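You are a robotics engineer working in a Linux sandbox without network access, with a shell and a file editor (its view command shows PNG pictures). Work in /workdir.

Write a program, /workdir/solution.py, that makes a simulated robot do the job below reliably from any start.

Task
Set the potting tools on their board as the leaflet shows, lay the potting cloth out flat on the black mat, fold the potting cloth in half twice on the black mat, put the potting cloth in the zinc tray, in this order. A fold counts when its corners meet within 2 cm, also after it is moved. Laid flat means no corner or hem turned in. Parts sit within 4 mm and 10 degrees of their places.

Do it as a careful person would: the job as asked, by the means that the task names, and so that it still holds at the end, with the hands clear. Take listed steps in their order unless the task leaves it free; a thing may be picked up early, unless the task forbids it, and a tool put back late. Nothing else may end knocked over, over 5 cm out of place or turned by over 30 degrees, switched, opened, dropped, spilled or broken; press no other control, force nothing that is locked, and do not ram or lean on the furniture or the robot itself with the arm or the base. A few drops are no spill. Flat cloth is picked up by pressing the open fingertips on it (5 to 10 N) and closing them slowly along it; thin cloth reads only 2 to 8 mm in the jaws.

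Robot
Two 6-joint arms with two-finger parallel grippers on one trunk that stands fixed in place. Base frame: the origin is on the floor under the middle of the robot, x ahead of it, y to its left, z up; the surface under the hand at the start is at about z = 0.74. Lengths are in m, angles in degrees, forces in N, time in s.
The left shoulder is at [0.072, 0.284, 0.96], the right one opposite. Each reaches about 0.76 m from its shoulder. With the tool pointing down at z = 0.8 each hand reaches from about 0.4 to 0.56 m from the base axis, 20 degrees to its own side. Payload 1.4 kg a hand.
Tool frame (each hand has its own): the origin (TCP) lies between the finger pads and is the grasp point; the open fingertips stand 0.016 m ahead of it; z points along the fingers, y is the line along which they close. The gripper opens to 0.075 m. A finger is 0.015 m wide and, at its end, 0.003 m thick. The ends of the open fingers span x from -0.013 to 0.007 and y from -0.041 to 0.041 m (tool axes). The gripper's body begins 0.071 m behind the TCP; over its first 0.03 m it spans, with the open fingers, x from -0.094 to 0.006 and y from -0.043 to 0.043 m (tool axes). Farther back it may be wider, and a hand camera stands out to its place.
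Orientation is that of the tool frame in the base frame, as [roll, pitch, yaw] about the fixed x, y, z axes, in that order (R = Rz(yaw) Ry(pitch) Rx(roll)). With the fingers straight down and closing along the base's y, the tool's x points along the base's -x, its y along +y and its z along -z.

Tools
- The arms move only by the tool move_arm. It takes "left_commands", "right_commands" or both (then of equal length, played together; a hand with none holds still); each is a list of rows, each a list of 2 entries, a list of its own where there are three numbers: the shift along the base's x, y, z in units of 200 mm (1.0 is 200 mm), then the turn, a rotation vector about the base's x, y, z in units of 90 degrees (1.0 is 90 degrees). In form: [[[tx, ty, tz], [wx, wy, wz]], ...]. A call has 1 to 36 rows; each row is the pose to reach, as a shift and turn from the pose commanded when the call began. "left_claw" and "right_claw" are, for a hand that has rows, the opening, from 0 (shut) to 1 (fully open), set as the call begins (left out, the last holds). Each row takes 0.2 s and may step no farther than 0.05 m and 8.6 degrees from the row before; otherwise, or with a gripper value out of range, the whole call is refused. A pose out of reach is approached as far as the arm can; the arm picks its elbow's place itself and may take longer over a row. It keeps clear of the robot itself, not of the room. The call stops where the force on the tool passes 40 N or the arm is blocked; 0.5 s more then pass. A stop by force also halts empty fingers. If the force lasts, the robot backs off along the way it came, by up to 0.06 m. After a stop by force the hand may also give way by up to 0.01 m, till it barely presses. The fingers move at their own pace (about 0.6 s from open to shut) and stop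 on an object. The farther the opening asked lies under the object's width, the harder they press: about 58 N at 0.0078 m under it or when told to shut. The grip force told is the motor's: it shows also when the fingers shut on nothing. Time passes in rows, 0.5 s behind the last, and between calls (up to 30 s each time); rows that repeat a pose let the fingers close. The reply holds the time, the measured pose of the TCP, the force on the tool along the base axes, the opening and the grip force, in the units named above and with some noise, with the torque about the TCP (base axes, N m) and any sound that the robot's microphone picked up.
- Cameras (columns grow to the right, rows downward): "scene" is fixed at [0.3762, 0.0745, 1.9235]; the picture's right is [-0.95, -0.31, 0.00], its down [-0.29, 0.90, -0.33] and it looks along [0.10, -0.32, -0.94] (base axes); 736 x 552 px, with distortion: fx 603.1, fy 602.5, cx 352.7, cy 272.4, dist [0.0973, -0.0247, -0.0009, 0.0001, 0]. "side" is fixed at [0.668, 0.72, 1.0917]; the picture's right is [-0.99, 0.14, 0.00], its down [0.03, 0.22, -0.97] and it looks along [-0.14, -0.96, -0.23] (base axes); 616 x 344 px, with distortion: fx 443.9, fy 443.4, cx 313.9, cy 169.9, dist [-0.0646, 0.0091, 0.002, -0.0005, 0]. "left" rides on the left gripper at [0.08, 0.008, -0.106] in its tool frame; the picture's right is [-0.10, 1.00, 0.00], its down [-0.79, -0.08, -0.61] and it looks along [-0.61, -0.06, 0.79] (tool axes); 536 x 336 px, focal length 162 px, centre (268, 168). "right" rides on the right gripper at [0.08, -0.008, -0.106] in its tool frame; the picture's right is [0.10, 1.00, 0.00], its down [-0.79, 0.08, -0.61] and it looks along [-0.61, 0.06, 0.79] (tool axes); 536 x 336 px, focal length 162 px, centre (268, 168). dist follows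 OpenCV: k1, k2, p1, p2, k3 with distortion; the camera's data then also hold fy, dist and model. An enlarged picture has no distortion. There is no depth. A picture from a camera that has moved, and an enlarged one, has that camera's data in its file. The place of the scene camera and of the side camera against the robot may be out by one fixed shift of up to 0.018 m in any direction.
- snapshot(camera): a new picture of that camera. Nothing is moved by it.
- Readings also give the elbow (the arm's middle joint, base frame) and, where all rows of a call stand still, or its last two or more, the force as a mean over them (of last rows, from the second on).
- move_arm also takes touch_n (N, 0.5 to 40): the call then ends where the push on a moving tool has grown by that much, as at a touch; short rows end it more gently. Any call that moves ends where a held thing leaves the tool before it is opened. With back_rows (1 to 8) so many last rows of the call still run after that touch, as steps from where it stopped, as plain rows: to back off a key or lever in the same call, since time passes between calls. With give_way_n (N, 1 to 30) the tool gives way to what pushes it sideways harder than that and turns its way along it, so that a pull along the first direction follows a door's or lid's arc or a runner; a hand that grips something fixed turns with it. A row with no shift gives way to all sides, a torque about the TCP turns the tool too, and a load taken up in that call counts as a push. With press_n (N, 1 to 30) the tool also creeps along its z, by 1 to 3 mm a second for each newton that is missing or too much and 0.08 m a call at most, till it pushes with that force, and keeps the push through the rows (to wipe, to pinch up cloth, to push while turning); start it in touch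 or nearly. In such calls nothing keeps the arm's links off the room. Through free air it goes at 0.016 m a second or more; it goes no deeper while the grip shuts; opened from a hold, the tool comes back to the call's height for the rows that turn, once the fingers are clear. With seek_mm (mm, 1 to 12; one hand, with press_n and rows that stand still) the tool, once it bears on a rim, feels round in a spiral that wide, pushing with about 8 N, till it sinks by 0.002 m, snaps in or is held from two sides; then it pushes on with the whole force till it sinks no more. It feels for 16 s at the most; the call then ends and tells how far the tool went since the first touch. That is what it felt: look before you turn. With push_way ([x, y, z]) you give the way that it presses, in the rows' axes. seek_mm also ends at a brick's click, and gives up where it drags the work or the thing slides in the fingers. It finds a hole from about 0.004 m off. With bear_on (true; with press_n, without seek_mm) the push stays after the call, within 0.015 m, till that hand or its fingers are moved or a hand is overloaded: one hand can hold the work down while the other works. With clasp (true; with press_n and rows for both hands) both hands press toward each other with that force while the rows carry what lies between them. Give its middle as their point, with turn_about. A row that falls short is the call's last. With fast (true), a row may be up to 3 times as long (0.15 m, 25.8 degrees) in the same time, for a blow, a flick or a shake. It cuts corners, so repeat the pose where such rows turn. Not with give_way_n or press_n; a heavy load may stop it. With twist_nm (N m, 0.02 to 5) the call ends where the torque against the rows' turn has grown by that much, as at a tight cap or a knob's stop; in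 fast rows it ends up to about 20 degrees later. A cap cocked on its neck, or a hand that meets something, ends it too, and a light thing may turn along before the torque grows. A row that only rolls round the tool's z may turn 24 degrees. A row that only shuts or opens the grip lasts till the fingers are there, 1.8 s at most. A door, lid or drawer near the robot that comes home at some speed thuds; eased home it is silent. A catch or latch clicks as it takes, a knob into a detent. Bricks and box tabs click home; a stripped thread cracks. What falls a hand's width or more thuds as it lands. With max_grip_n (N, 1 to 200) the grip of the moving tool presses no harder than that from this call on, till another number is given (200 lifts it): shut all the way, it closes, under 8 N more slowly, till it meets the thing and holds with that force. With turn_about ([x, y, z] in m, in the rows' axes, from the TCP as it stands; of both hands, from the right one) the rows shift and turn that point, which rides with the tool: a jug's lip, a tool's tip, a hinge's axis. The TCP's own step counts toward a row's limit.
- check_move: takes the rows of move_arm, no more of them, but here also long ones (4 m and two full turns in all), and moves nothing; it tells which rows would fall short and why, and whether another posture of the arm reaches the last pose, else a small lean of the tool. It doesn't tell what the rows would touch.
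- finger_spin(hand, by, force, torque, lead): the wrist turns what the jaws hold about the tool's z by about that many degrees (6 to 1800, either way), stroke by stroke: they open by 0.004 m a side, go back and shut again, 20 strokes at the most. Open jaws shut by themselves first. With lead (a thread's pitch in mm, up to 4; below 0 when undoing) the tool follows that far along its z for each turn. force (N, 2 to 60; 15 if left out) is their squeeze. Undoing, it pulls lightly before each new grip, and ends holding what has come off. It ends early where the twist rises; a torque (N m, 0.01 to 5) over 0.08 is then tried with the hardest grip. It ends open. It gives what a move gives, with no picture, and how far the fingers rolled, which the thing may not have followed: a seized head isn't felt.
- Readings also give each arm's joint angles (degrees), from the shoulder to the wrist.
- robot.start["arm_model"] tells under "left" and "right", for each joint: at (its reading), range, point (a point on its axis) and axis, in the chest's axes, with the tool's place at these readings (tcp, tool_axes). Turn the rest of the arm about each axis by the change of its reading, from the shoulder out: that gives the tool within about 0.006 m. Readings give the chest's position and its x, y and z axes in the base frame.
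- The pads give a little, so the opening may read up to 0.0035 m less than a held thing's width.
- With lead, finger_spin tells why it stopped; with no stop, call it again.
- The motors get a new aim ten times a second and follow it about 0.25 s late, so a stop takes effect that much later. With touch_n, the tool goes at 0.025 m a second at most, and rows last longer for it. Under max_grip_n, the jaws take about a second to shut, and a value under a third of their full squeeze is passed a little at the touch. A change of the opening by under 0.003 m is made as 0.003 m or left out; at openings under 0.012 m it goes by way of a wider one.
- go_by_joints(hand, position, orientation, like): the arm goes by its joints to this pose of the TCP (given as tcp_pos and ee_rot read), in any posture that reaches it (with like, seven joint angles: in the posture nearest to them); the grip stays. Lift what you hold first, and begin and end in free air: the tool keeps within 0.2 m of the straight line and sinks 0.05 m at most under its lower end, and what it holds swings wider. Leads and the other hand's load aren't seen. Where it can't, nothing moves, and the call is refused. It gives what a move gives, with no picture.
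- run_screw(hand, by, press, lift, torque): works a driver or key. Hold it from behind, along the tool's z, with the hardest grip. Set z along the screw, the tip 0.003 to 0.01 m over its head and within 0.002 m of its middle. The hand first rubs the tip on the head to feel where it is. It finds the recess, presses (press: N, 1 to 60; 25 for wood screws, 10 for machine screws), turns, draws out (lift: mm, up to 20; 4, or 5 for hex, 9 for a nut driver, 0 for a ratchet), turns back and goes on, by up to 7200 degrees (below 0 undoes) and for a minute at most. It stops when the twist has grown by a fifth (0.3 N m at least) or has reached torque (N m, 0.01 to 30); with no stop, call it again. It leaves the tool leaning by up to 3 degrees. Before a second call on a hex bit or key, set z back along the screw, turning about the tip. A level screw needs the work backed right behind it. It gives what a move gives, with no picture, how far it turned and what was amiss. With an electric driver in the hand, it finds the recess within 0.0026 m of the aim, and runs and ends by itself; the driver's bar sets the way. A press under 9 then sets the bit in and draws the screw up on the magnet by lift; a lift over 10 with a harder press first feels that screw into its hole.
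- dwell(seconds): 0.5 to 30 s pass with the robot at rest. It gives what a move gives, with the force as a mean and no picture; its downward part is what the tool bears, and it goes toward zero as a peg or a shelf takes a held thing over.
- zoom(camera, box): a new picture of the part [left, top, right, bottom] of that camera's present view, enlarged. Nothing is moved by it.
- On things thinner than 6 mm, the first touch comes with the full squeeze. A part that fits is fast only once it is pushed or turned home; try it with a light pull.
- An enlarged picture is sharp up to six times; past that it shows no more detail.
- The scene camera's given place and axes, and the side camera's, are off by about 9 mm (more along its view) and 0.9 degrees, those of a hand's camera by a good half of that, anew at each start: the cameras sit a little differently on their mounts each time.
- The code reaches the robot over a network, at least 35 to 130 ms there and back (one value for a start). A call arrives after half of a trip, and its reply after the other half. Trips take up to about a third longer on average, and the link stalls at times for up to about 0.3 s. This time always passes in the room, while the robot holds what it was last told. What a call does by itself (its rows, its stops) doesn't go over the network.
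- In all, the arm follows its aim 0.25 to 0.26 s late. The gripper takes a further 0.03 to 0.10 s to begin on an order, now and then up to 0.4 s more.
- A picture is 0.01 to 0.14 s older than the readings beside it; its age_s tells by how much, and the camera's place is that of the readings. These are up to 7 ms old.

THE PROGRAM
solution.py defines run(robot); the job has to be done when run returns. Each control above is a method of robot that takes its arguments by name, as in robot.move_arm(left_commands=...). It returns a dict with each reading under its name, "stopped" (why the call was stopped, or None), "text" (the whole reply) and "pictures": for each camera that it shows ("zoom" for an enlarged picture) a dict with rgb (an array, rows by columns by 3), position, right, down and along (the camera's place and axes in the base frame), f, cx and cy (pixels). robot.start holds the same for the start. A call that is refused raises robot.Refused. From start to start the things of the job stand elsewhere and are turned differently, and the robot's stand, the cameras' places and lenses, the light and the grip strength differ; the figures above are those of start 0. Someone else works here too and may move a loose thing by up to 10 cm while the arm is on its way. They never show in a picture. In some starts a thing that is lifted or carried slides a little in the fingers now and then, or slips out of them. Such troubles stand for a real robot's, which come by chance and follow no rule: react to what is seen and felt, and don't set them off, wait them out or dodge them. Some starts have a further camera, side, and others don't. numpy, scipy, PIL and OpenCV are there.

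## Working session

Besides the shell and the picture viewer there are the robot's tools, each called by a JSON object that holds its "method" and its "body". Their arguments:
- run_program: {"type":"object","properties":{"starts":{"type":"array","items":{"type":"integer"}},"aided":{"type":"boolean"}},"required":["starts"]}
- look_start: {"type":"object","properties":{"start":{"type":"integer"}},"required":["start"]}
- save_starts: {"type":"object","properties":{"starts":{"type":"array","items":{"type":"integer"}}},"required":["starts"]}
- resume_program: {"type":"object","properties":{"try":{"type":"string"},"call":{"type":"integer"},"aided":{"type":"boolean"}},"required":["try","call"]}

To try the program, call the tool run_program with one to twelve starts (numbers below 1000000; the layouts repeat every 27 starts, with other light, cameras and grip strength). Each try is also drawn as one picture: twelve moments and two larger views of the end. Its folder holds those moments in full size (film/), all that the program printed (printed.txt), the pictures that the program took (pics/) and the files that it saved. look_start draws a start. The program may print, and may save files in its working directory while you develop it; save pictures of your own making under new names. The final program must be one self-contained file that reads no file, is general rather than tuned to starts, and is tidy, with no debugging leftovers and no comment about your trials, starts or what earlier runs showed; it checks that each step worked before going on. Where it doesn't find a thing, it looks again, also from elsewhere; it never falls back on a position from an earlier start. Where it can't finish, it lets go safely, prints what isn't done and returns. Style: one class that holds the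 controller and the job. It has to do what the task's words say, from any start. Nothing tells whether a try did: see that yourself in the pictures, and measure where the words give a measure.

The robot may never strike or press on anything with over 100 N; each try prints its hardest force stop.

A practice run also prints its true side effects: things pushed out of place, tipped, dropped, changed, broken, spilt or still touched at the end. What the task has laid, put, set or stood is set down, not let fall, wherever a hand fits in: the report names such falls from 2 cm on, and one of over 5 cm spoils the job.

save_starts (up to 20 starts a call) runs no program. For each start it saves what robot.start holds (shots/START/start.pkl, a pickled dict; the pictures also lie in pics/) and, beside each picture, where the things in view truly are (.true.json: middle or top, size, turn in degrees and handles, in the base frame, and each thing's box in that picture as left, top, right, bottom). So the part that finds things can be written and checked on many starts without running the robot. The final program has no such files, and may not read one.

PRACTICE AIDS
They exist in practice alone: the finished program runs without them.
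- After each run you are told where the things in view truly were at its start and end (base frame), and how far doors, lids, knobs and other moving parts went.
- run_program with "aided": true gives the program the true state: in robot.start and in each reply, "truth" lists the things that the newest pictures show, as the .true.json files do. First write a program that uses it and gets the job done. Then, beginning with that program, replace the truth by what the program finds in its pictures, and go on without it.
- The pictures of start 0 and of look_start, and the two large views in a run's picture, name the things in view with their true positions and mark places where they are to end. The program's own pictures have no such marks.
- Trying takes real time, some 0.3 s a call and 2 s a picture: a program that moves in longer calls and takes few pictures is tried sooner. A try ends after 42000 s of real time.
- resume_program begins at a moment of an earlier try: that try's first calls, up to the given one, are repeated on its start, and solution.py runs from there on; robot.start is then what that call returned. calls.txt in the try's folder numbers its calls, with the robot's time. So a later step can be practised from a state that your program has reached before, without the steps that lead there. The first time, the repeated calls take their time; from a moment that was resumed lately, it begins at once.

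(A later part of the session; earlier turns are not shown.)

```bash
cd /workdir && python3 - <<'E'
from ed import *
f='src/k_items.py'
sub(f,"def bring_item(self, item):","def bring_item(self, item, tried):")
sub(f,"""            if move is None:
                self.draw_near(item)
                break""","""            if move is None:
                if tried:
                    self.draw_near(item)
                break""")
sub(f,"self.bring_item(item)","self.bring_item(item, tries[item.name] > 1)")
E
cat src/q_fold.py
```

```text
    # ------------------------------------------------------------ folding

    def footprint_costs(self, ground, middles, u, half):
        """How unfit the mat is for a rectangle of cloth at these middles, with its first half size along u."""
        shape = box_grid((0, 0), half, 0.02)[:, :2] @ np.array([u, across(u)])
        return map_value(ground, ground.cost, np.asarray(middles)[..., None, :] + shape).mean(-1)

    def crease_grips(self, view, corners, sides, insets):
        """The ways for two hands to pinch a crease that runs from the middle of one of these sides to the opposite one."""
        halves, grips = (corners + np.roll(corners, -1, 0)) / 2, []
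        for k in sides:
            u = unit(halves[k] - halves[k - 2])
            left, right = inset_point(view, halves[k], -u, insets[k]), inset_point(view, halves[k - 2], u, insets[k - 2])
            poses, cost = self.pinch_pair({"left": left, "right": right}, dict.fromkeys(HANDS, heading(across(u))), FOLD_GAP)
            grips.append(NS(u=u, middle=(left + right) / 2, reach=norm(left - right) / 2, poses=poses, cost=cost, inner={}))
        return [grip for grip in grips if grip.cost < 50]

    def first_grips(self, view):
        return self.crease_grips(view, hem_corners(view), range(4), [HEM_INSET] * 4)

    def strip_grips(self, view, strip):
        """The ways to pinch the strip across its middle, each with the inner pinch that the hand at the open edge makes first."""
        grips, rest = self.crease_grips(view, strip.corners, (0, 2), (HEM_INSET, 0.0, RIDGE_INSET, 0.0)), RIDGE_INSET - OPEN_INSET
        for grip in grips:
            hand = min(HANDS, key=lambda h: SIDE[h] * grip.u @ strip.facing)
            grip.inner, grip.middle, grip.reach = {hand: grip.poses[hand]}, grip.middle + SIDE[hand] * grip.u * rest / 2, grip.reach + rest / 2
            T, cost = self.pinch_options(hand, grip.middle + SIDE[hand] * grip.u * grip.reach, heading(across(grip.u)), RIDGE_GAP, 0.0)
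            cost += (50 * (T[:, :3, 1] @ grip.poses[hand][:3, 1] < 0)
                     + 2 * crowding(self.arms_apart({hand: T, OTHER[hand]: grip.poses[OTHER[hand]][None]}, FOLD_GAP)))
            grip.poses[hand], grip.cost = T[cost.argmin()], 0.3 * grip.cost + cost.min()
        return [grip for grip in grips if grip.cost < 50]

    def fold_places(self, grips, run, sequel):
        """Where cloth that hangs from its crease may be laid after such a run, best first; sequel(way) rates the way that the crease comes to face."""
        ground, middles, places = self.ground_costs(), box_grid(self.mat[:2, 3], (0.14, 0.14), 0.014)[:, :2], []
        for grip, side in itertools.product(grips, (1, -1)):
            way, width = side * across(grip.u), grip.reach + HEM_INSET + 0.01
            cost = (grip.cost + sequel(way) + 8 * self.footprint_costs(ground, middles, grip.u, (width, HALF_SIDE / 2 + 0.015))
                    + 0.15 * self.footprint_costs(ground, middles - way * (run - 0.1), grip.u, (width, 0.02)) + np.linalg.norm(middles - grip.middle, axis=1))
            for h in HANDS:
                end = middles + SIDE[h] * grip.u * grip.reach + way * (HALF_SIDE / 2 - RIDGE)
                last, first = (np.linalg.norm(p - SHOULDER[h][:2], axis=1) for p in (end, end - way * (run - 0.02)))
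                cost = cost + (8 * np.maximum(last - 0.5, 0) + 8 * np.maximum(first - 0.6, 0) + 8 * np.maximum(0.26 - np.minimum(last, first), 0)
                               + 15 * np.maximum(0.06 - map_value(ground, ground.room, end), 0))
            places += [NS(cost=float(cost[k]), grip=grip, way=way, middle=middles[k]) for k in np.argsort(cost)[[0, 8, 30, 80]]]
        return sorted(places, key=lambda place: place.cost)

    def plan_folds(self, grips, route, sequel, closed=(0, 0)):
        """Ways to lift the cloth by its crease and lay it down along a route, with its closed edge the higher one; best first."""
        found, (backs, heights, tilts, slants) = [], np.array([(0, HALF_SIDE + 0.032, 0, 0), *route]).T
        for place in self.fold_places(grips, backs[1], sequel):
            grip = place.grip
            middles = np.c_[place.middle + np.outer(HALF_SIDE / 2 - RIDGE - backs, place.way), MAT_Z + heights]
            middles[0, :2] = grip.middle
            arms = grip.reach * np.c_[np.outer(np.cos(slants), grip.u), np.sin(slants) * np.sign(grip.u @ closed)]
            turns = [turn(tilt * lift_to(across(place.way), 0.0)) for tilt in tilts]
            place.plans, effort = self.plan_routes(grip.poses, {h: middles + SIDE[h] * arms for h in HANDS},
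                                                   {h: [R @ grip.poses[h][:3, :3] for R in turns] for h in HANDS}, creased=True)
            place.parts = (grip.cost, place.cost, effort)  # DEV
            place.cost += 0.2 * effort
            found += [place] if effort < 50 else []
            if len(found) == 6:
                break
        return sorted(found, key=lambda place: place.cost)

    def to_tray(self):
        return unit(self.tray[:2, 3] - self.mat[:2, 3])

    def hover_for(self, grip):
        for hand, T in grip.poses.items():
            if norm(self.where(hand) - shifted(T, 0.06 * UP)) > 0.1:
                self.travel(hand, shifted(T, 0.06 * UP), FOLD_GAP, still=2)

    def corner_rise(self, corners, k):
        """How high a corner stands: seen at a slant from the nearer hand, it juts out over the hem that runs across the view."""
        hand = min(HANDS, key=lambda h: norm(self.tip(h)[:2] - corners[k]))
        sight = lift_to(corners[k], MAT_Z) - (self.where(hand) @ MOUNT[hand])[:3, 3]
        hem, out = sorted((unit(corners[k] - corners[k - i]) for i in (1, 3)), key=lambda u: u @ sight[:2])
        near = self.look_at_cloth(hand, corners[k] - 0.04 * hem - 0.015 * out, 0.08)
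        if near is None:
            return 0.0
        along, beyond = np.array([-hem, out]) @ (near.outline[plan_sample(near, near.unknown, near.outline[None])[0] == 0] - corners[k]).T
        tip, rest = along < 0.035, (along > 0.045) & (beyond > -0.03)
        dev_near(self, near, None, corners[k])  # DEV
        if min(tip.sum(), rest.sum()) < 10:
            return 0.0
        return (beyond[tip].max() - np.median(beyond[rest])) / max(out @ sight[:2] / -sight[2] - 0.4, 0.4)

    def first_folds(self, view):
        """Ways to make the first fold, best first. A corner that stands up is best put in the lower layer, where it is held down."""
        corners, grips = hem_corners(view), self.first_grips(view)
        self.hover_for(min(grips, key=lambda grip: grip.cost))
        rises = np.array([self.corner_rise(corners, k) for k in range(4)])
        dev_rises(self, corners, rises)  # DEV
        return self.plan_folds(grips, FIRST_FOLD, lambda way: 150 * np.clip(rises - 0.007, 0, 0.02) @ ((corners - view.middle) @ way < 0)
                               - 0.2 * way @ self.to_tray())

    def second_folds(self, view, strip):
        return self.plan_folds(self.strip_grips(view, strip), SECOND_FOLD,
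                               lambda way: 0.5 * way[0] - 0.3 * unit(way + strip.facing) @ self.to_tray(), strip.facing)

    def strip_places(self, middles, yaws, margin):
        """The best few of these middles for the strip's second fold, for each of the ways that it may face; with their costs."""
        ground, places = self.ground_costs(), []
        reach = np.max([np.linalg.norm(middles - SHOULDER[h][:2], axis=1) for h in HANDS], 0)
        for facing in map(direction, yaws):
            cost = (6 * self.footprint_costs(ground, middles, facing, (HALF_SIDE / 2 + 0.01, HALF_SIDE + 0.01))
                    - 0.3 * facing @ self.to_tray() + 1.5 * facing[0] ** 2 + 5 * np.maximum(reach - 0.46, 0))
            for k in np.argsort(cost)[:25:8]:
                points = middles[k] + np.outer([HALF_SIDE / 2 - HEM_INSET, RIDGE_INSET - HALF_SIDE / 2 + margin], facing)
                grip = 0.6 * min(self.pinch_pair(dict(zip(HANDS, points[::s])), dict.fromkeys(HANDS, heading(across(facing))), FOLD_GAP)[1] for s in (1, -1))
                places.append(NS(cost=cost[k] + grip, middle=middles[k], yaw=heading(facing), grip=grip))
        return sorted(places, key=lambda place: place.cost)

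    def steer_strip(self, strip, places):
        """Draws the strip by a corner, as the first of the strokes that bring it at the least cost to a good one of these places."""
        ground, counts = self.ground_costs(), (17, 17, 49)
        origin, steps = np.r_[self.mat[:2, 3] - 0.16, heading(strip.facing) - 2.4], np.array([0.02, 0.02, 0.1])
        states = np.vstack([origin + steps * np.indices(counts).reshape(3, -1).T, [*strip.middle, heading(strip.facing)]])
        points = placed(np.array([flat_pose(x, y, 0.0, yaw) for x, y, yaw in states]), box_grid((0, 0), (HALF_SIDE / 2, HALF_SIDE), 0.06))
        lying = 0.1 * map_value(ground, ground.cost, points).mean(1) + 2.5 * np.maximum(0.02 - map_value(ground, ground.free, points).min(1), 0)
        amiss = np.min([0.15 * place.cost + 2 * np.maximum(np.abs(wrap(states[:, 2] - place.yaw)) - 0.05, 0)
                        + 4 * np.maximum(np.linalg.norm(states[:, :2] - place.middle, axis=1) - 0.02, 0)
                        for place in places if place.cost < places[0].cost + 0.5], 0)
        *tips, after = strip_pulls(states)
        reach = np.min([np.max([np.linalg.norm(p[..., :2] - SHOULDER[h][:2], axis=2) for p in tips], 0) for h in HANDS], 0)
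        effort = 0.04 + np.interp(reach, [0.58, 0.62, 0.64], [0, 0.03, 3])
        effort += sum(map_value(ground, 3 * np.maximum(0.03 - ground.room, 0) + 0.03 * ground.cost, p) for p in tips)
        cells, value = np.moveaxis((after - origin) / steps, 2, 0), lying + amiss
        for _ in range(7):
            ratings = effort + ndimage.map_coordinates(value[:-1].reshape(counts), cells, order=1, mode="nearest")
            value = lying + np.minimum(amiss, ratings.min(1))
        return any(self.draw_cloth(tips[0][-1, k, :2], (tips[1] - tips[0])[-1, k, :2]) for k in np.argsort(ratings[-1])[:25])

    def arrange_strip(self, closed):
        """Turns and straightens the strip until both hands can take it across its middle; gives the view and the strip, or None."""
        places = self.strip_places(box_grid(self.mat[:2, 3], (0.14, 0.14), 0.014)[:, :2], heading(closed) + np.radians(range(-120, 121, 10)), 0.004)
        for attempt in range(16):
            view = self.cloth_in_sight()
            strip = view and oblong(view, closed)
            if not strip or not 0.4 < view.share < 0.56:
                return None
            closed, short = strip.facing, CLOTH_SIDE + 0.003 - strip.sides[[0, 2]]
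            here, best = self.strip_places(strip.middle[None], [heading(closed)], 0.0)[0], places[0]
            flaw = max(*short, *strip.ragged[[0, 2]], 0.7 * strip.skew)
            dev_strip(self, view, strip, flaw, here, best)  # DEV
            if attempt == 15 and flaw < 0.02:
                return view, strip
            if flaw < 0.035 and (here.grip > best.grip + 1.2 or here.cost > best.cost + 0.7 + 0.03 * attempt ** 2):
                self.steer_strip(strip, places)
            elif flaw > 0.008 + 0.0004 * attempt:
                k = 2 * int(short.argmax())
                ends = sorted(((k, k + 1), (k + 1, k)), key=lambda e: (strip.corners[e[0]] - strip.corners[e[1]]) @ (strip.middle - best.middle))
                any(self.draw_cloth(strip.corners[i] + 0.04 * unit(strip.middle - strip.corners[i]) + 0.01 * unit(strip.corners[3 - i] - strip.corners[i]),
                                    (0.015 + flaw) * unit(strip.corners[i] - strip.corners[other])) for i, other in ends)
            else:
                return view, strip
        return None

    def grip_ridge(self, hand, T):
        """Brings the parted fingers, clear of the mat, to a pose astride a ridge of cloth and shuts them; tells whether they hold two layers."""
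        self.follow({hand: [shifted(T, 0.001 * UP)]}, 0.015)
        self.settle(hand, T, 0.002, 2)
        self.work_jaws([hand], 0, 2, max_grip_n=25)
        log('   ridge', hand, self.gap(hand))  # DEV
        return self.gap(hand) > TWO_LAYERS

    def pinch_strip(self, poses, inner):
        """Takes both layers of the strip. Only a pinch at its closed edge raises both, so the other hand follows that ridge outward."""
        (hand, T), = inner.items()
        first = OTHER[hand]
        if not self.pinch({first: poses[first]}, FOLD_GAP, 0.03, 0.003):
            return False
        self.follow({hand: [shifted(T, 0.045 * UP)]}, claws={hand: RIDGE_GAP})
        self.settle(hand, shifted(T, 0.045 * UP), 0.002, 2)
        if not self.grip_ridge(hand, shifted(T, 0.005 * UP)):
            lifted = self.where(first)
            self.follow({first: [lifted, shifted(lifted, 0.025 * UP)], hand: [shifted(T, 0.005 * UP)] * 2}, 0.01, claws={hand: RIDGE_GAP})
            self.grip_ridge(hand, shifted(T, 0.003 * UP))
            self.follow({first: [lifted]}, 0.015)
        if self.gap(hand) < TWO_LAYERS:
            return False
        self.follow({hand: [shifted(T, 0.03 * UP), shifted(T, 0.01 * UP)]}, 0.015)
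        self.work_jaws([hand], 0.022)
        return self.grip_ridge(hand, shifted(poses[hand], 0.007 * UP))

    def aim_fold(self, view, places):
        """Takes the hands over the crease for the first passable place and aims them by their own cameras; gives that place, or None."""
        for place in places:
            grip = place.grip
            self.hover_for(grip)
            if self.passable({h: [T, *place.plans[h]] for h, T in grip.poses.items()}):
                dev_place(self, place)  # DEV
                shifts = {h: self.cloth_shift(h, view, apply(T, FINGERTIP)[:2]) for h, T in grip.poses.items()}
                if any(shift is None for shift in shifts.values()):
                    break
                grip.poses = {h: shifted(T, lift_to(shifts[h], 0.0)) for h, T in grip.poses.items()}
                grip.inner = {h: shifted(T, lift_to(sum(shifts.values()) / 2, 0.0)) for h, T in grip.inner.items()}
                return place
        return None

    def fold(self, place):
        """Pinches the crease with both hands, lifts the cloth and lays it at a place; tells whether they held it all the way."""
        grip = place.grip
        held = self.pinch_strip(grip.poses, grip.inner) if grip.inner else self.pinch(grip.poses, FOLD_GAP, 0.012, 0.003)
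        dev_ridge(self, None, place, None)  # DEV
        if not held or max(map(self.gap, HANDS)) > WAD:
            self.let_go(HANDS, FOLD_GAP)
            return False
        held = not self.follow(place.plans, 0.03, free=False) and all(map(self.holds_cloth, HANDS))
        dev_laid(self)  # DEV
        self.release_crease(HANDS)
        return held

    def release_crease(self, hands):
        """Opens a little and draws the fingers back off the crease."""
        if max(self.tip(h)[2] for h in hands) > MAT_Z + 0.03:
            return self.put_down()
        self.work_jaws(hands, 0.016)
        back = {h: shifted(self.where(h), 0.004 * UP - 0.035 * self.where(h)[:3, 2]) for h in hands}
        return self.follow({h: [T, shifted(T, 0.05 * UP)] for h, T in back.items()}, 0.02, still=0)

    def fold_once(self):
        """Lays the cloth out flat and folds it in half; gives the way that the crease faces, or None."""
        for _ in range(4):
            view = self.lay_flat()
            if view is None:
                break
            dev_stage(self, 'flat')  # DEV
            place = self.aim_fold(view, self.first_folds(view))
            if place and self.fold(place):
                return place.way
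        return None

    def fold_again(self, closed):
        """Folds the strip, whose crease faces this way, in half; gives the ways that both creases face, or None.

        A pinch that fails has shifted one layer on the other, so there is no second one."""
        dev_stage(self, 'fold1', closed)  # DEV
        for _ in range(3):
            view, strip = self.arrange_strip(closed) or (None, None)
            if strip is None:
                break
            dev_stage(self, 'strip', strip.facing)  # DEV
            closed, place = strip.facing, self.aim_fold(view, self.second_folds(view, strip))
            if place:
                return (closed, place.way) if self.fold(place) else None
        return None

    # ------------------------------------------------------------ taking the folded cloth to the tray

    def aim_packet(self, creases):
        """Turns the folded cloth until its closed corner points at the tray; gives how it lies then, or None if it is not folded."""
        for attempt in range(5):
            packet = folded_packet(self.cloth_in_sight(), creases)
            if packet is None:
                break
            swing = wrap(heading(self.tray[:2, 3] - packet.middle) - heading(sum(packet.creases)))
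            dev_packet(self, packet.view, packet, swing)  # DEV
            if abs(swing) < 0.3 or attempt == 4:
                break
            swing = next((s for s in np.clip(swing, -1.4, 1.4) * np.array([1, 0.6, 0.3]) if self.draw_cloth(packet.middle, np.zeros(2), s, WIDE_GAP)), 0.0)
            creases = turned(packet.creases, 0.55 * swing)
        return packet

    def plan_tow(self, point, inward, by):
        """How one hand, tilted toward the folded cloth, takes its crease at a point and tows it, low, over the rim into the tray.

        Where the tray is far off, the hand turns on the way and keeps to the tray's near side."""
        best = NS(cost=math.inf)
        for swing, tilt, hand in itertools.product((0.0, 0.3, -0.3, 0.6, -0.6), (0.7, 0.45, 0.15), HANDS):
            end = point + by - 0.05 * abs(swing) * unit(point + by - SHOULDER[hand][:2])
            route = [*lift_to([point + 0.04 * unit(by), end - 0.03 * unit(by)], MAT_Z + TOW_HEIGHT), lift_to(end, TRAY_Z + 0.009)]
            poses, costs = self.pinch_options(hand, point, heading(inward), TOW_GAP, 0.0, [pose(p=0.03 * UP - 0.03 * tilt * inward)],
                                              MAT_Z + 0.005 + 0.01 * tilt, tilt * np.cross(inward, UP))
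            costs += 6 * abs(swing) + 7 * (0.7 - tilt) + 50 * (lowest(poses, TOW_GAP, 0.025) < MAT_Z + 0.006)
            for half in np.split(np.arange(len(poses)), 2):
                k = half[costs[half].argmin()]
                if costs[k] < min(best.cost, 50):
                    axes = [turn(s * swing * UP) @ poses[k, :3, :3] for s in (0, 1, 1)]
                    plans, cost = self.plan_routes({hand: poses[k]}, {hand: route}, {hand: axes}, creased=True)
                    if cost < 50 and costs[k] + 0.2 * cost < best.cost:
                        best = NS(cost=costs[k] + 0.2 * cost, hand=hand, pose=poses[k], plans=plans, run=0.025 * tilt, swing=swing)
        return best

    def scoop(self, hand, T, inward, run):
        """Slides the parted fingers this far inward round a crease and shuts them: higher if they stick on the mat, deeper if they miss a layer."""
        for depth in (0.0, 0.005):
            goal = shifted(T, depth * (inward - 0.4 * UP))
            before = shifted(goal, -run * inward)
            self.work_jaws([hand], TOW_GAP)
            for station, step in ((shifted(before, 0.025 * UP), 0.02), (before, 0.012), (goal, 0.008)):
                self.follow({hand: [station]}, step)
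                self.settle(hand, station, 0.002, 2)
            self.work_jaws([hand], 0, 2, max_grip_n=25)
            if self.gap(hand) > WAD:
                self.settle(hand, shifted(goal, 0.003 * UP), 0.001, 2)
                self.work_jaws([hand], 0, 2, max_grip_n=25)
            log('   tow grip', self.gap(hand), np.round((self.tip(hand) - apply(goal, FINGERTIP)) * 1e3, 1)); dev_scoop(self, hand)  # DEV
            if self.gap(hand) > 0.004:
                break

    def tow(self, packet, aside, attempt):
        """Takes the folded cloth this far from its closed corner and tows it into the tray; gives the ways that its creases face then, or None.

        The first attempts leave off sooner where the hand's camera or the jaws raise a doubt."""
        k = int((packet.corners[1] - packet.corners[0]) @ packet.creases[0] > 0)
        apex, along, back = packet.corners[k], packet.corners[1 - k] - packet.corners[k], packet.corners[3 - k] - packet.corners[k]
        point = apex + unit(back) * np.clip(norm(back) - HALF_SIDE + RIDGE - 0.008, 0.004, 0.012) + aside * unit(along)
        by, inward = self.tray[:2, 3] - packet.middle, lift_to(unit(across(along) * (across(along) @ back)), 0.0)
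        plan = self.plan_tow(point, inward, by + 0.015 * unit(by))
        log('   tow', plan.cost, plan.cost < 50 and (plan.hand, plan.run), 'size', packet.sides)  # DEV
        if plan.cost >= 50:
            self.draw_cloth(apex + 0.07 * unit(packet.middle - apex), 0.09 * unit(unit(by) * (norm(by) > 0.4) + 0.5 * unit(-apex)), gap=RIDGE_GAP)
            return None
        hand = plan.hand
        self.travel(hand, shifted(plan.pose, 0.05 * UP), RIDGE_GAP, still=2)
        shift = self.cloth_shift(hand, packet.view, point)
        if shift is None and attempt == 0:
            return None
        self.scoop(hand, plan.pose if shift is None else shifted(plan.pose, lift_to(shift / 2, 0.0)), inward, plan.run)
        if not (TWO_LAYERS if attempt < 4 else ONE_LAYER) < self.gap(hand) < WAD:
            self.let_go([hand], RIDGE_GAP)
            return None
        self.follow(plan.plans, 0.025, free=False)
        dev_laid(self)  # DEV
        held = self.holds_cloth(hand)
        self.release_crease([hand])
        return turned(packet.creases, plan.swing * held)

    def settle_in_tray(self, creases):
        """Slides the folded cloth off the tray's rim, square into its middle; gives how it lies once it is inside, or None."""
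        for attempt in range(4):
            self.park()
            self.track_furniture(self.picture("scene"))
            packet = folded_packet(self.look_at_cloth("scene", self.tray[:2, 3], 0.3), creases)
            if packet is None:
                break
            margin = (TRAY_HALF - np.abs(apply(inverse(self.tray), lift_to(packet.view.outline, TRAY_Z))[:, :2])).min()
            dev_tray(self, packet, margin)  # DEV
            if margin > (0.026, 0.016, 0.008, 0.004)[attempt]:
                return packet
            if attempt == 3 or norm(packet.middle - self.tray[:2, 3]) > 0.11:
                break
            swing = 0.8 * ((heading(self.tray[:, 0]) - heading(packet.facing) + math.pi / 4) % (math.pi / 2) - math.pi / 4)
            self.draw_cloth(packet.middle, self.tray[:2, 3] - packet.middle, swing, WIDE_GAP, TRAY_Z + 0.002)
            creases = turned(packet.creases, 0.55 * swing)
        return None

    def stow_cloth(self, creases, slip):
        """Brings the folded cloth, whose creases face these ways, into the tray; tells whether it lies there with no more slip than this."""
        dev_stage(self, 'fold2', creases)  # DEV
        if dev_redo(self): return False  # DEV
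        for attempt, aside in enumerate((0.03, 0.03, 0.03, 0.045, 0.06, 0.03, 0.045)):
            packet = self.aim_packet(creases)
            if packet is None or (attempt == 0 and packet.slip > slip):
                break
            creases = self.tow(packet, aside, attempt)
            stowed, creases = creases and self.settle_in_tray(creases), creases or packet.creases
            if stowed:
                return stowed.slip <= slip
        return False
```

```bash
cd /workdir && python3 sm.py runs/089_start*; for s in 139 152; do echo == $s; n=$(grep -n "FOLD1\|first fold\|STRIP" runs/089_start$s/dev.txt | head -1 | cut -d: -f1); sed -n "$((n-6)),$((n+60))p" runs/089_start$s/dev.txt | cut -c1-200; done
```

```text
_start135 
_start139 <items 1090> R0:.19 R1:.23 R2:.54 R3:.49 S5[s101>s96] R9:.76 S5[s93>s60] R15:.87 R16:.69 S5[s106>s7] <flat 1811> <fold1 1860> <strip 2026> R39:.50 S4[s166>s154] R44:.61 S5[s110>s56] R50:.88 R51:.75 S1[s68>s68]
_start141 
_start143 <items 840> R0:.19 R1:.22 R2:.52 R3:.58 S5[s58>m18] R9:.98 R10:.82 S5[s138>n5] <flat 1503> <fold1 1559> <strip 1621> <fold2 1694> R35:.26 R36:.24 R37:.33 R38:.49 R39:.35 R40:.38 R41:.28 R42:.45 R43:.26 R44:.22 R45:.61
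_start150 <items 889> R0:.18 R1:.28 R2:.28 S5[s76>n6] <flat 1191> <fold1 1243> <strip 1371> <fold2 1437> R29:.26 R30:.28 R31:.27 R32:.38 R33:.41 S5[s100>s52] R39:.87 S7[s71>m3] <flat 2134> <fold1 2187> <strip 2287> <fold2 2360>
_start152 <items 832> R0:.18 R1:.52 R2:.68 S1[s162>s162] R4:.68 S8[s74>m19] R13:1.01 R14:.77 S5[s69>m3] <flat 1478> <fold1 1526> <strip 1656> R35:.43 R36:.44 R37:.33 R38:.31 R39:.28 R40:.31 R41:.27 R42:.36 R43:.37 R44:.36 S3[s130>s130] R48:.69 R49:.64 R50:.60 S2[s76>m27]
_start155 <items 885> R0:.19 R1:.37 R2:.56 R3:.51 S1[s105>s105] R5:.78 S9[s60>m12] R15:1.00 R16:.76 S1[s96>s96] R18:.77 S5[s110>m5] <flat 1745> <fold1 1793> <strip 1900> <fold2 1970>
_start157 <items 1209> R0:.19 R1:.39 S6[s136>s8] <flat 1483> <fold1 1542> <strip 1697> <fold2 1761> R30:.23 R31:.31 R32:.32 R33:.35 R34:.38 R35:.40 R36:.75 S9[s119>s22] R46:.98 S2[s54>m16]
_start160 <items 933> R0:.19 R1:.17 R2:.52 R3:.50 S4[s122>s113] R8:.71 S3[s96>s7] <flat 1396> <fold1 1445> <strip 1547> <fold2 1616> R33:.26 R34:.24 R35:.45 R36:.66 R37:.59 S5[s79>m5] <flat 2190> <fold1 2239> <strip 2340> <fold2 2406>
_start162 <items 840> R0:.21 R1:.31 R2:.65 R3:.50 R4:.45 R5:.50 R6:.64 S7[s111>s4] <flat 1414> <fold1 1463> <strip 1556> <fold2 1624> R36:.26 R37:.22 R38:.29 R39:.33 R40:.34 R41:.49 R42:.33 R43:.45 R44:.67 R45:.46 S4[m35>m33] R50:.96 R51:.77
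_start168 <items 928> R0:.19 R1:.22 R2:.20 R3:.38 R4:.44 R5:.44 R6:.42 R7:.27 R8:.25 R9:.25 R10:.32 R11:.46 R12:.51 R13:.34 R14:.27 R15:.30 R16:.21 R17:.32 R18:.28 R19:.41 R20:.26 R21:.29 R22:.27 R23:.27
_start170 
== 139
   laid {'03': [0, -3, 2], '12': [8, -1, 2]}
   board share 0.96 [0. 0.]
FOLD 028_fold1 share 0.512 {'03': [0, -3, 2], '12': [7, -2, 2]} top 0.75 t 1859 n 1234
CHECKPOINT fold1 call 1237 clock 1860.6
real {'go_by_joints': 70, 'move_arm': 1539, 'snapshot': 61, 'zoom': 87, 'dwell': 2, 'move_armP': 326, 'check_move': 8} cpu 78
   board share 0.96 [0. 0.]
STRIP 029_strip share 0.515 flaw 1 [379, 192, 379, 189] [1, 1, 1, 1] 0 facing -176 here 72.8/70.7 best 2.0/1.6 swing 90 by [ 0.082 -0.025] {'03': [0, -3, 2], '12': [7, -2, 2]}
   stroke right [93. 21.  0.] 0 [[-2, 1, 1], [88, 30, 8]]
   board share 0.96 [-0. -0.]
STRIP 030_strip share 0.513 flaw 2 [378, 190, 379, 190] [1, 1, 1, 1] 2 facing -157 here 73.3/71.2 best 2.0/1.6 swing 71 by [ 0.028 -0.019] {'03': [1, -3, 2], '12': [7, 1, 2]}
   stroke left [-51. -32.   0.] 0 [[0, -2, 3], [-38, -31, 3], [-49, -36, 3]]
   board share 0.97 [0.  0.1]
STRIP 031_strip share 0.510 flaw 3 [376, 191, 379, 190] [1, 1, 1, 1] 0 facing -147 here 72.8/70.3 best 2.0/1.6 swing 61 by [ 0.057 -0.011] {'03': [1, -3, 2], '12': [6, 3, 2]}
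   stroke left [-32.  51.   0.] 0 [[1, -1, 3], [-19, 41, 3], [-27, 50, 3]]
   board share 0.97 [-0.  -0.1]
STRIP 032_strip share 0.501 flaw 19 [379, 192, 379, 188] [19, 1, 1, 25] 2 facing -144 here 75.1/69.6 best 2.0/1.6 swing 58 by [ 0.075 -0.062] {'03': [3, 0, 1], '12': [6, 3, 2]}
   stroke right [ 35. -49.   0.] 0 [[-1, 0, 5], [30, -30, 7], [36, -50, 5]]
   board share 0.97 [-0.   0.1]
STRIP 033_strip share 0.508 flaw 3 [376, 191, 382, 189] [2, 2, 1, 10] 1 facing -139 here 72.5/70.1 best 2.0/1.6 swing 53 by [ 0.05  -0.007] {'03': [1, 1, 1], '12': [5, 2, 2]}
   stroke left [-62.  72.   0.] 0 [[1, -1, 3], [-42, 62, 3], [-57, 71, 3]]
   board share 0.95 [ 0.  -0.1]
STRIP 034_strip share 0.473 flaw 43 [368, 192, 384, 187] [43, 2, 6, 54] 12 facing -135 here 8.3/1.7 best 2.0/1.6 swing 49 by [ 0.095 -0.081] {'03': [2, 1, 6], '12': [6, 2, 3]}
   stroke right [ 41. -42.   0.] 0 [[0, -1, 5], [40, -25, 8], [42, -45, 6]]
   board share 0.97 [0. 0.]
STRIP 035_strip share 0.490 flaw 27 [370, 192, 383, 189] [27, 1, 1, 41] 13 facing -128 here 5.3/1.7 best 2.0/1.6 swing 42 by [ 0.071 -0.029] {'03': [1, 1, 1], '12': [5, 2, 2]}
   stroke right [ 47. -37.   0.] 0 [[-2, -1, 4], [53, -19, 8]]
   board share 0.96 [ 0.  -0.1]
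STRIP 036_strip share 0.508 flaw 2 [377, 191, 381, 190] [1, 1, 1, 17] 3 facing -119 here 4.1/2.1 best 2.0/1.6 swing 33 by [0.036 0.006] {'03': [2, 1, 1], '12': [5, 3, 2]}
CHECKPOINT strip call 1332 clock 2026.8
real {'go_by_joints': 85, 'move_arm': 1646, 'snapshot': 67, 'zoom': 93, 'dwell': 2, 'move_armP': 406, 'check_move': 8} cpu 90
   fold: grip 61 mid [0.468 0.095] way 151 [2.2 2.8 8.7] tilt [54, 46, 25] [46, 46, 34] open ['left'] {'03': [2, 1, 1], '12': [5, 3, 2]}
   shift left [-1.9  1.9] 0.98 known 0.72
   shift right [-0.6 -3.6] 0.96 known 0.84
   [stop] 1347 stopped in row 4 (right hand): the held thing left the tool; the comma
   pinch right lean 40 0.0 [[-1, -1, 2], [1, -1, 1], [13, -4, 1]]
   hems moved [ 0.  1. -0. -0.] [0.0495, 0.0]
   [short] 1351 as far as the arm can: row 3 (row 3: joint 4 at its end (1 is at the shoulder); short by 0.009 m and 1.0 degrees) right_tcp_pos: [0.4597, -0.0567, 0.8274] right_ee_rot: [-178.3, 38.9, 
   board share 0.97 [-0.  0.]
   pair score 6.34 worth 1.9 2.0 hold 2.9 len 0.345 dir 141 cost 2.1 fetch [0, 0]
ROUND 039_round share 0.50 {'left': '1.0', 'right': '1.0'} open 0.51 tshort [374, 5, 370, 3] z [1, 2, 4, 2] t 2070 n 1357
   moved left scene [2. 4.] hem 1.0 worth 2.0 cost 0.0
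   corner dist [68, 361, 365, 69]
   pinch left lean 0 0.0022 [[0, -2, 4], [0, -1, 3], [0, 0, 3]]
   moved right scene [-4.  2.] hem 1.0 worth 2.0 cost 1.6
   corner dist [374, 116, 121, 366]
   pinch right lean 40 0.002 [[5, 2, 10], [8, 4, 7], [13, 14, 9]]
   stretch 0.333 -> 0.423 0.387 0.002 0.002
   flip -0.009 -1
   lay way -179 cost 0.09 13.5 drag 0.07 len 0.32 [array([0.351, 0.269]), array([ 0.357, -0.096])]
   board share 0.96 [ 0. -0.]
SMOOTH 040_smooth share 0.599 flaw 166 astray 191 [0, 3, 3, 0] [2, 0, 2, 0] [166, 3, 146, 0] [106, 89] open 0.63 tshort [194, 7, 277, 17] z [1, 5, 3, 2] t 2133
   stroke left [135.  -5.   0.] 0 [[3, -2, 5], [132, -10, 4]]
   board share 0.97 [-0.   0.1]
SMOOTH 041_smooth share 0.632 flaw 153 astray 91 [2, 2, 3, 3] [2, 0, 3, 7] [153, -1, 134, 4] [99, 84] open 0.64 tshort [192, 4, 275, 20] z [1, 5, 3, 2] t 2157
   stroke left [-135.   -2.    0.] 0 [[1, 0, 3], [-112, -10, 4], [-131, -6, 4]]
   board share 0.97 [ 0.  -0.1]
SMOOTH 042_smooth share 0.604 flaw 156 astray 178 [0, 3, 2, 3] [1, 3, 3, 0] [156, 24, 135, -3] [109, 91] open 0.62 tshort [193, 29, 274, 25] z [1, 5, 3, 2] t 2182
   stroke left [135.  -7.   0.] 0 [[2, -1, 5], [128, -9, 4], [135, -9, 4]]
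   board share 0.98 [0.  0.2]
SMOOTH 043_smooth share 0.620 flaw 154 astray 107 [2, 3, 2, 2] [3, 0, 2, 0] [154, 19, 135, 0] [107, 91] open 0.63 tshort [192, 23, 276, 25] z [1, 5, 3, 2] t 2208
   stroke left [-135.   -1.    0.] 0 [[-1, 0, 3], [-112, -9, 5], [-133, -5, 5]]
   board share 0.99 [ 0.  -0.2]
   pair score 6.81 worth 2.0 2.0 hold 2.6 len 0.317 dir 87 cost 0.0 fetch [0, 0]
ROUND 044_round share 0.61 {'left': '1.0', 'right': '1.0'} open 0.63 tshort [193, 45, 273, 28] z [1, 5, 4, 2] t 2233 n 1445
   moved left scene [-1. -1.] hem 1.0 worth 2.0 cost 0.0
   corner dist [71, 330, 304, 115]
   pinch left lean 0 0.0024 [[-2, 0, 2], [-3, 0, 1], [-3, 1, 1]]
== 152
   laid {'03': [1, 0, 1], '12': [17, -21, 3]}
   board share 0.87 [-0. -0.]
FOLD 026_fold1 share 0.515 {'03': [1, 0, 1], '12': [17, -21, 3]} top 0.749 t 1525 n 932
CHECKPOINT fold1 call 935 clock 1526.4
real {'go_by_joints': 53, 'move_arm': 1306, 'snapshot': 47, 'zoom': 71, 'dwell': 2, 'move_armP': 265, 'check_move': 12} cpu 77
   board share 0.87 [0. 0.]
STRIP 027_strip share 0.519 flaw 2 [380, 191, 381, 192] [2, 1, 2, 1] 1 facing 176 here 103.1/101.3 best 1.5/1.6 swing 99 by [0.051 0.045] {'03': [1, 0, 1], '12': [17, -21, 3]}
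   stroke right [129.  15.   0.] 0 [[1, 0, 4], [122, 14, 3], [127, 14, 3]]
   board share 0.87 [-0.  0.]
STRIP 028_strip share 0.517 flaw 2 [381, 190, 379, 192] [1, 1, 2, 1] 0 facing -160 here 73.7/71.8 best 1.5/1.6 swing 77 by [-0.015  0.065] {'03': [2, 1, 1], '12': [20, -13, 4]}
   stroke left [-94. -15.   0.] 0 [[-2, 2, 0], [-81, -17, 2], [-94, -17, 2]]
   board share 0.89 [-0. -0.]
STRIP 029_strip share 0.515 flaw 1 [379, 192, 378, 191] [1, 1, 1, 2] 2 facing -148 here 71.7/69.9 best 1.5/1.6 swing 64 by [0.051 0.054] {'03': [0, 1, 2], '12': [22, -6, 4]}
   stroke right [88. 35.  0.] 0 [[2, 1, 5], [83, 29, 3], [90, 32, 4]]
   board share 0.88 [ 0. -0.]
STRIP 030_strip share 0.516 flaw 2 [381, 191, 379, 191] [1, 1, 2, 1] 2 facing -133 here 69.4/68.4 best 1.5/1.6 swing 50 by [-0.016  0.06 ] {'03': [0, 1, 2], '12': [23, 0, 4]}
   stroke left [-68.  66.   0.] 0 [[4, -4, 0], [-47, 48, 1], [-62, 61, 0]]
   board share 0.88 [ 0.1 -0. ]
STRIP 031_strip share 0.512 flaw 2 [380, 192, 381, 190] [1, 1, 2, 12] 3 facing -130 here 3.0/1.4 best 1.5/1.6 swing 46 by [ 0.039 -0.006] {'03': [-1, 0, 2], '12': [23, 1, 4]}
   stroke right [15. 26.  0.] 0 [[2, 3, 5], [21, 20, 4]]
   board share 0.88 [-0.1  0.1]
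STRIP 032_strip share 0.516 flaw 2 [381, 192, 380, 190] [1, 1, 2, 2] 2 facing -124 here 2.4/1.4 best 1.5/1.6 swing 41 by [ 0.021 -0.01 ] {'03': [0, 1, 2], '12': [23, 3, 4]}
CHECKPOINT strip call 1004 clock 1656.6
real {'go_by_joints': 65, 'move_arm': 1393, 'snapshot': 54, 'zoom': 75, 'dwell': 2, 'move_armP': 333, 'check_move': 12} cpu 93
   fold: grip 55 mid [0.403 0.025] way 145 [0.7 1.  9. ] tilt [46, 46, 32] [39, 39, 11] open ['left'] {'03': [0, 1, 2], '12': [23, 3, 4]}
   shift left [9.9 0.6] 0.98 known 0.72
   shift right [-0.4  4.6] 0.94 known 0.84
   pinch right lean 40 0.0038 [[5, 5, 10], [5, 6, 8], [5, 11, 8]]
   ridge left 0.0123
   ridge left 0.0134
   hems moved [ 18.  17. -31. -32.] [0.0134, 0.0038]
   board share 0.87 [ 0.1 -0.1]
   pair score 4.73 worth 1.9 1.9 hold 1.0 len 0.301 dir 126 cost 0.0 fetch [0, 0]
ROUND 035_round share 0.43 {'left': '1.0', 'right': '1.0'} open 0.43 tshort [372, 65, 353, 50] z [1, 1, 5, 4] t 1711 n 1037
   moved left scene [-2. -5.] hem 1.0 worth 1.9 cost 0.0
   corner dist [60, 295, 312, 57]
   pinch left lean 0 0.0036 [[0, 0, 1], [-1, 0, -1], [-2, 0, -1]]
   moved right scene [0. 1.] hem 1.0 worth 1.9 cost 0.0
   corner dist [324, 114, 131, 311]
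   pinch right lean 4 0.0025 [[0, -1, 4], [-1, -2, 1], [0, 0, 1]]
   stretch 0.286 -> 0.406 0.372 0.0036 0.0024
   flip -0.008 -1
   lay way -179 cost 0.00 9.1 drag 0.07 len 0.32 [array([0.292, 0.129]), array([ 0.296, -0.223])]
   board share 0.88 [-0. -0.]
   pair score 4.18 worth 1.1 1.9 hold 1.3 len 0.320 dir 86 cost 0.0 fetch [0, 0]
ROUND 036_round share 0.44 {'right': '1.0', 'left': '1.0'} open 0.43 tshort [339, 32, 255, 18] z [21, 1, 4, 6] t 1774 n 1074
   moved right scene [5. 2.] hem 1.0 worth 1.9 cost 0.0
   corner dist [384, 151, 36, 357]
   pinch right lean 0 0.0034 [[0, 1, 5], [-1, 2, 4], [-1, 0, 5]]
   moved left scene [-2. -4.] hem 1.0 worth 1.2 cost 0.0
   corner dist [75, 269, 311, 41]
   pinch left lean 0 0.0048 [[0, 1, 2], [-1, 1, -1], [-9, 12, -1]]
   stretch 0.305 -> 0.455 0.415 0.0046 0.0031
   flip -0.003 -1
   lay way -179 cost 0.01 8.4 drag 0.07 len 0.31 [array([0.298, 0.149]), array([ 0.303, -0.243])]
   board share 0.88 [0. 0.]
   pair score 3.31 worth 1.2 1.3 hold 0.9 len 0.371 dir 94 cost 0.0 fetch [0, 0]
ROUND 037_round share 0.33 {'left': '0.9', 'right': '0.9'} open 0.33 tshort [237, 85, 152, 54] z [-1, 1, 1, 1] t 1838 n 1113
   moved left scene [-0. -4.] hem 0.7 worth 1.3 cost 0.0
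   corner dist [52, 240, 410, 89]
   pinch left lean 0 0.0025 [[1, 1, 2], [-1, -1, 0], [7, -10, -1]]
   moved right scene [0. 3.] hem 1.0 worth 1.5 cost 0.0
   corner dist [373, 190, 43, 276]
   pinch right lean 0 0.0022 [[-2, 0, 5], [-2, 0, 4], [-3, 3, 5]]
   stretch 0.336 -> 0.456 0.436 0.0025 0.0024
   flip -0.01 -1
   lay way -179 cost 0.05 7.0 drag 0.07 len 0.29 [array([0.284, 0.165]), array([ 0.29 , -0.259])]
```

```bash
cd /workdir && python3 - <<'E'
import glob,re
for f in sorted(glob.glob('runs/0[78]*/dev.txt')):
    if f<'runs/076':continue
    L=open(f).read().split('\n')
    for i,l in enumerate(L):
        if l.startswith('   fold: grip') and "open ['" in l:
            st=[x for x in L[max(0,i-6):i] if x.startswith('STRIP')]
            m=re.search(r'facing (\S+) here (\S+) best (\S+)',st[-1]) if st else None
            out=[]
            for x in L[i+1:i+16]:
                if x.startswith('   pinch'): out.append(' '.join(x.split()[1:5])[0]+x.split()[3]+':'+x.split()[4][1:]+x[x.rindex('['):-1].replace(' ',''))
                elif x.startswith('   ridge'): out.append(x.split()[2][1:])
                elif x.startswith('PACKET'): out.append('MAX'+x.split('MAX')[1].split()[0]);break
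                elif x.startswith('ROUND') or x.startswith('   pair'): out.append('FAIL');break
            print(f[5:8]+'_'+f.split('start')[1][:-8],m and ' '.join(m.groups()),re.search(r'way \S+ (\[.*?\])',l).group(1),*out)
E
```

```text
077_17 None [1.  0.5 5.7] r28:.0034[-1,3,3]
078_57 -132 2.4/1.4 1.9/1.6 [0.8 1.3 6.8] r40:.0031[4,8,5] .0048 .0055 MAX14
083_17 -83 1.5/1.4 1.6/1.6 [1.  0.4 5.8] r28:.0034[-2,3,3] .004 .0056
085_63 -130 2.9/1.5 2.1/1.6 [1.  1.  7.4] r40:.0031[5,4,4] .005 .0058 MAX16
085_66 -131 2.2/1.4 1.8/1.6 [ 0.8  0.6 10.8] r40:.0032[3,8,5] .0046 .0053 MAX13
085_79 -124 2.8/1.4 2.0/1.6 [0.7 0.6 7.2] r40:.0032[4,7,5] .0037 .0053 MAX11
086_68 -107 2.9/2.2 2.0/1.6 [1.3 1.5 7.9] r36:.003[1,1,5] .0046 .0051 MAX13
087_100 -106 2.3/1.8 1.8/1.6 [1.  0.8 6.6] r36:.003[4,3,4] .0046 .0049 MAX15
087_98 -111 2.0/1.4 1.8/1.6 [0.7 0.7 8.3] r40:.0035[1,3,4] .0042 .0049 MAX16
088_110 -133 2.6/1.4 1.7/1.6 [0.8 0.6 9.4] r40:.0034[6,10,6] .0046 .0049 MAX11
088_111 -97 1.8/1.7 1.6/1.6 [0.9 0.4 6.9] r36:.0032[-1,4,4] .0048 .004 MAX17
088_112 -104 2.8/2.0 2.2/1.6 [1.6 2.2 6.7] r32:.002[3,6,3] .0024 .0024
088_112 -91 6.3/2.4 2.2/1.7 [1.6 2.1 7.2]
088_112 -96 3.8/1.6 2.2/1.6 [0.9 1.4 6.6] r40:.0032[-4,2,1] .0132 .0136 FAIL
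088_113 -132 2.0/1.4 1.5/1.6 [0.7 1.3 7.9] r40:.003[7,7,3] .0048 .0046 MAX10
088_115 -121 2.3/1.4 1.8/1.6 [0.7 0.6 6.6] r40:.0038[4,6,6] .0049 .0059 MAX12
088_117 -126 2.6/1.6 1.7/1.6 [0.8 1.1 6.9] r40:.0034[5,7,3] .0021 .0026
088_117 -101 1.9/1.6 1.7/1.6 [0.8 0.3 6.6] r40:.003[3,2,2] .004 .004 MAX35
088_118 -127 2.7/1.4 1.8/1.7 [0.8 0.7 7.5] r40:.0036[6,7,6] .0053 .0059 MAX11
088_119 -127 2.3/1.4 1.6/1.6 [0.8 1.  7.9] r40:.0035[2,7,2] .0051 .0061 MAX12
088_120 -121 2.1/1.4 1.6/1.6 [0.8 0.5 7.4] r40:.0031[2,4,4] .0048 .0051 MAX12
088_122 -126 3.2/1.4 1.8/1.6 [ 0.8  1.2 10.3] r40:.0032[5,9,5] .0042 .0064 MAX14
089_139 -119 4.1/2.1 2.0/1.6 [2.2 2.8 8.7] r40:.0[13,-4,1] FAIL
089_143 -77 2.2/1.4 2.1/1.6 [0.7 1.1 8.3] r40:.0032[1,2,4] .0036 .0056 MAX21
089_150 -113 2.6/1.4 1.9/1.6 [0.7 0.4 6.5] r40:.0028[2,4,2] .0048 .005 MAX14
089_150 -120 2.4/1.4 1.9/1.6 [0.7 0.6 6.9] r40:.003[3,5,3] .0044 .005 MAX17
089_152 -124 2.4/1.4 1.5/1.6 [0.7 1.  9. ] r40:.0038[5,11,8] .0123 .0134 FAIL
089_155 -116 1.9/1.4 1.5/1.6 [ 0.7  0.4 10.8] r40:.003[5,7,5] .0046 .0053 MAX12
089_157 -104 1.8/1.4 1.7/1.6 [0.8 0.5 6.6] r40:.0035[1,5,5] .0042 .0046 MAX12
089_160 -101 2.0/1.4 1.8/1.6 [0.8 0.4 7.1] r40:.0032[4,5,6] .0047 .005 MAX9
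089_160 -108 2.1/1.4 1.8/1.6 [0.8 0.4 6.9] r40:.0032[4,7,6] .004 .005 MAX16
089_162 85 3.5/2.0 3.0/1.6 [0.9 1.9 9. ] l40:.004[2,-5,6] .005 .0059 MAX14
```

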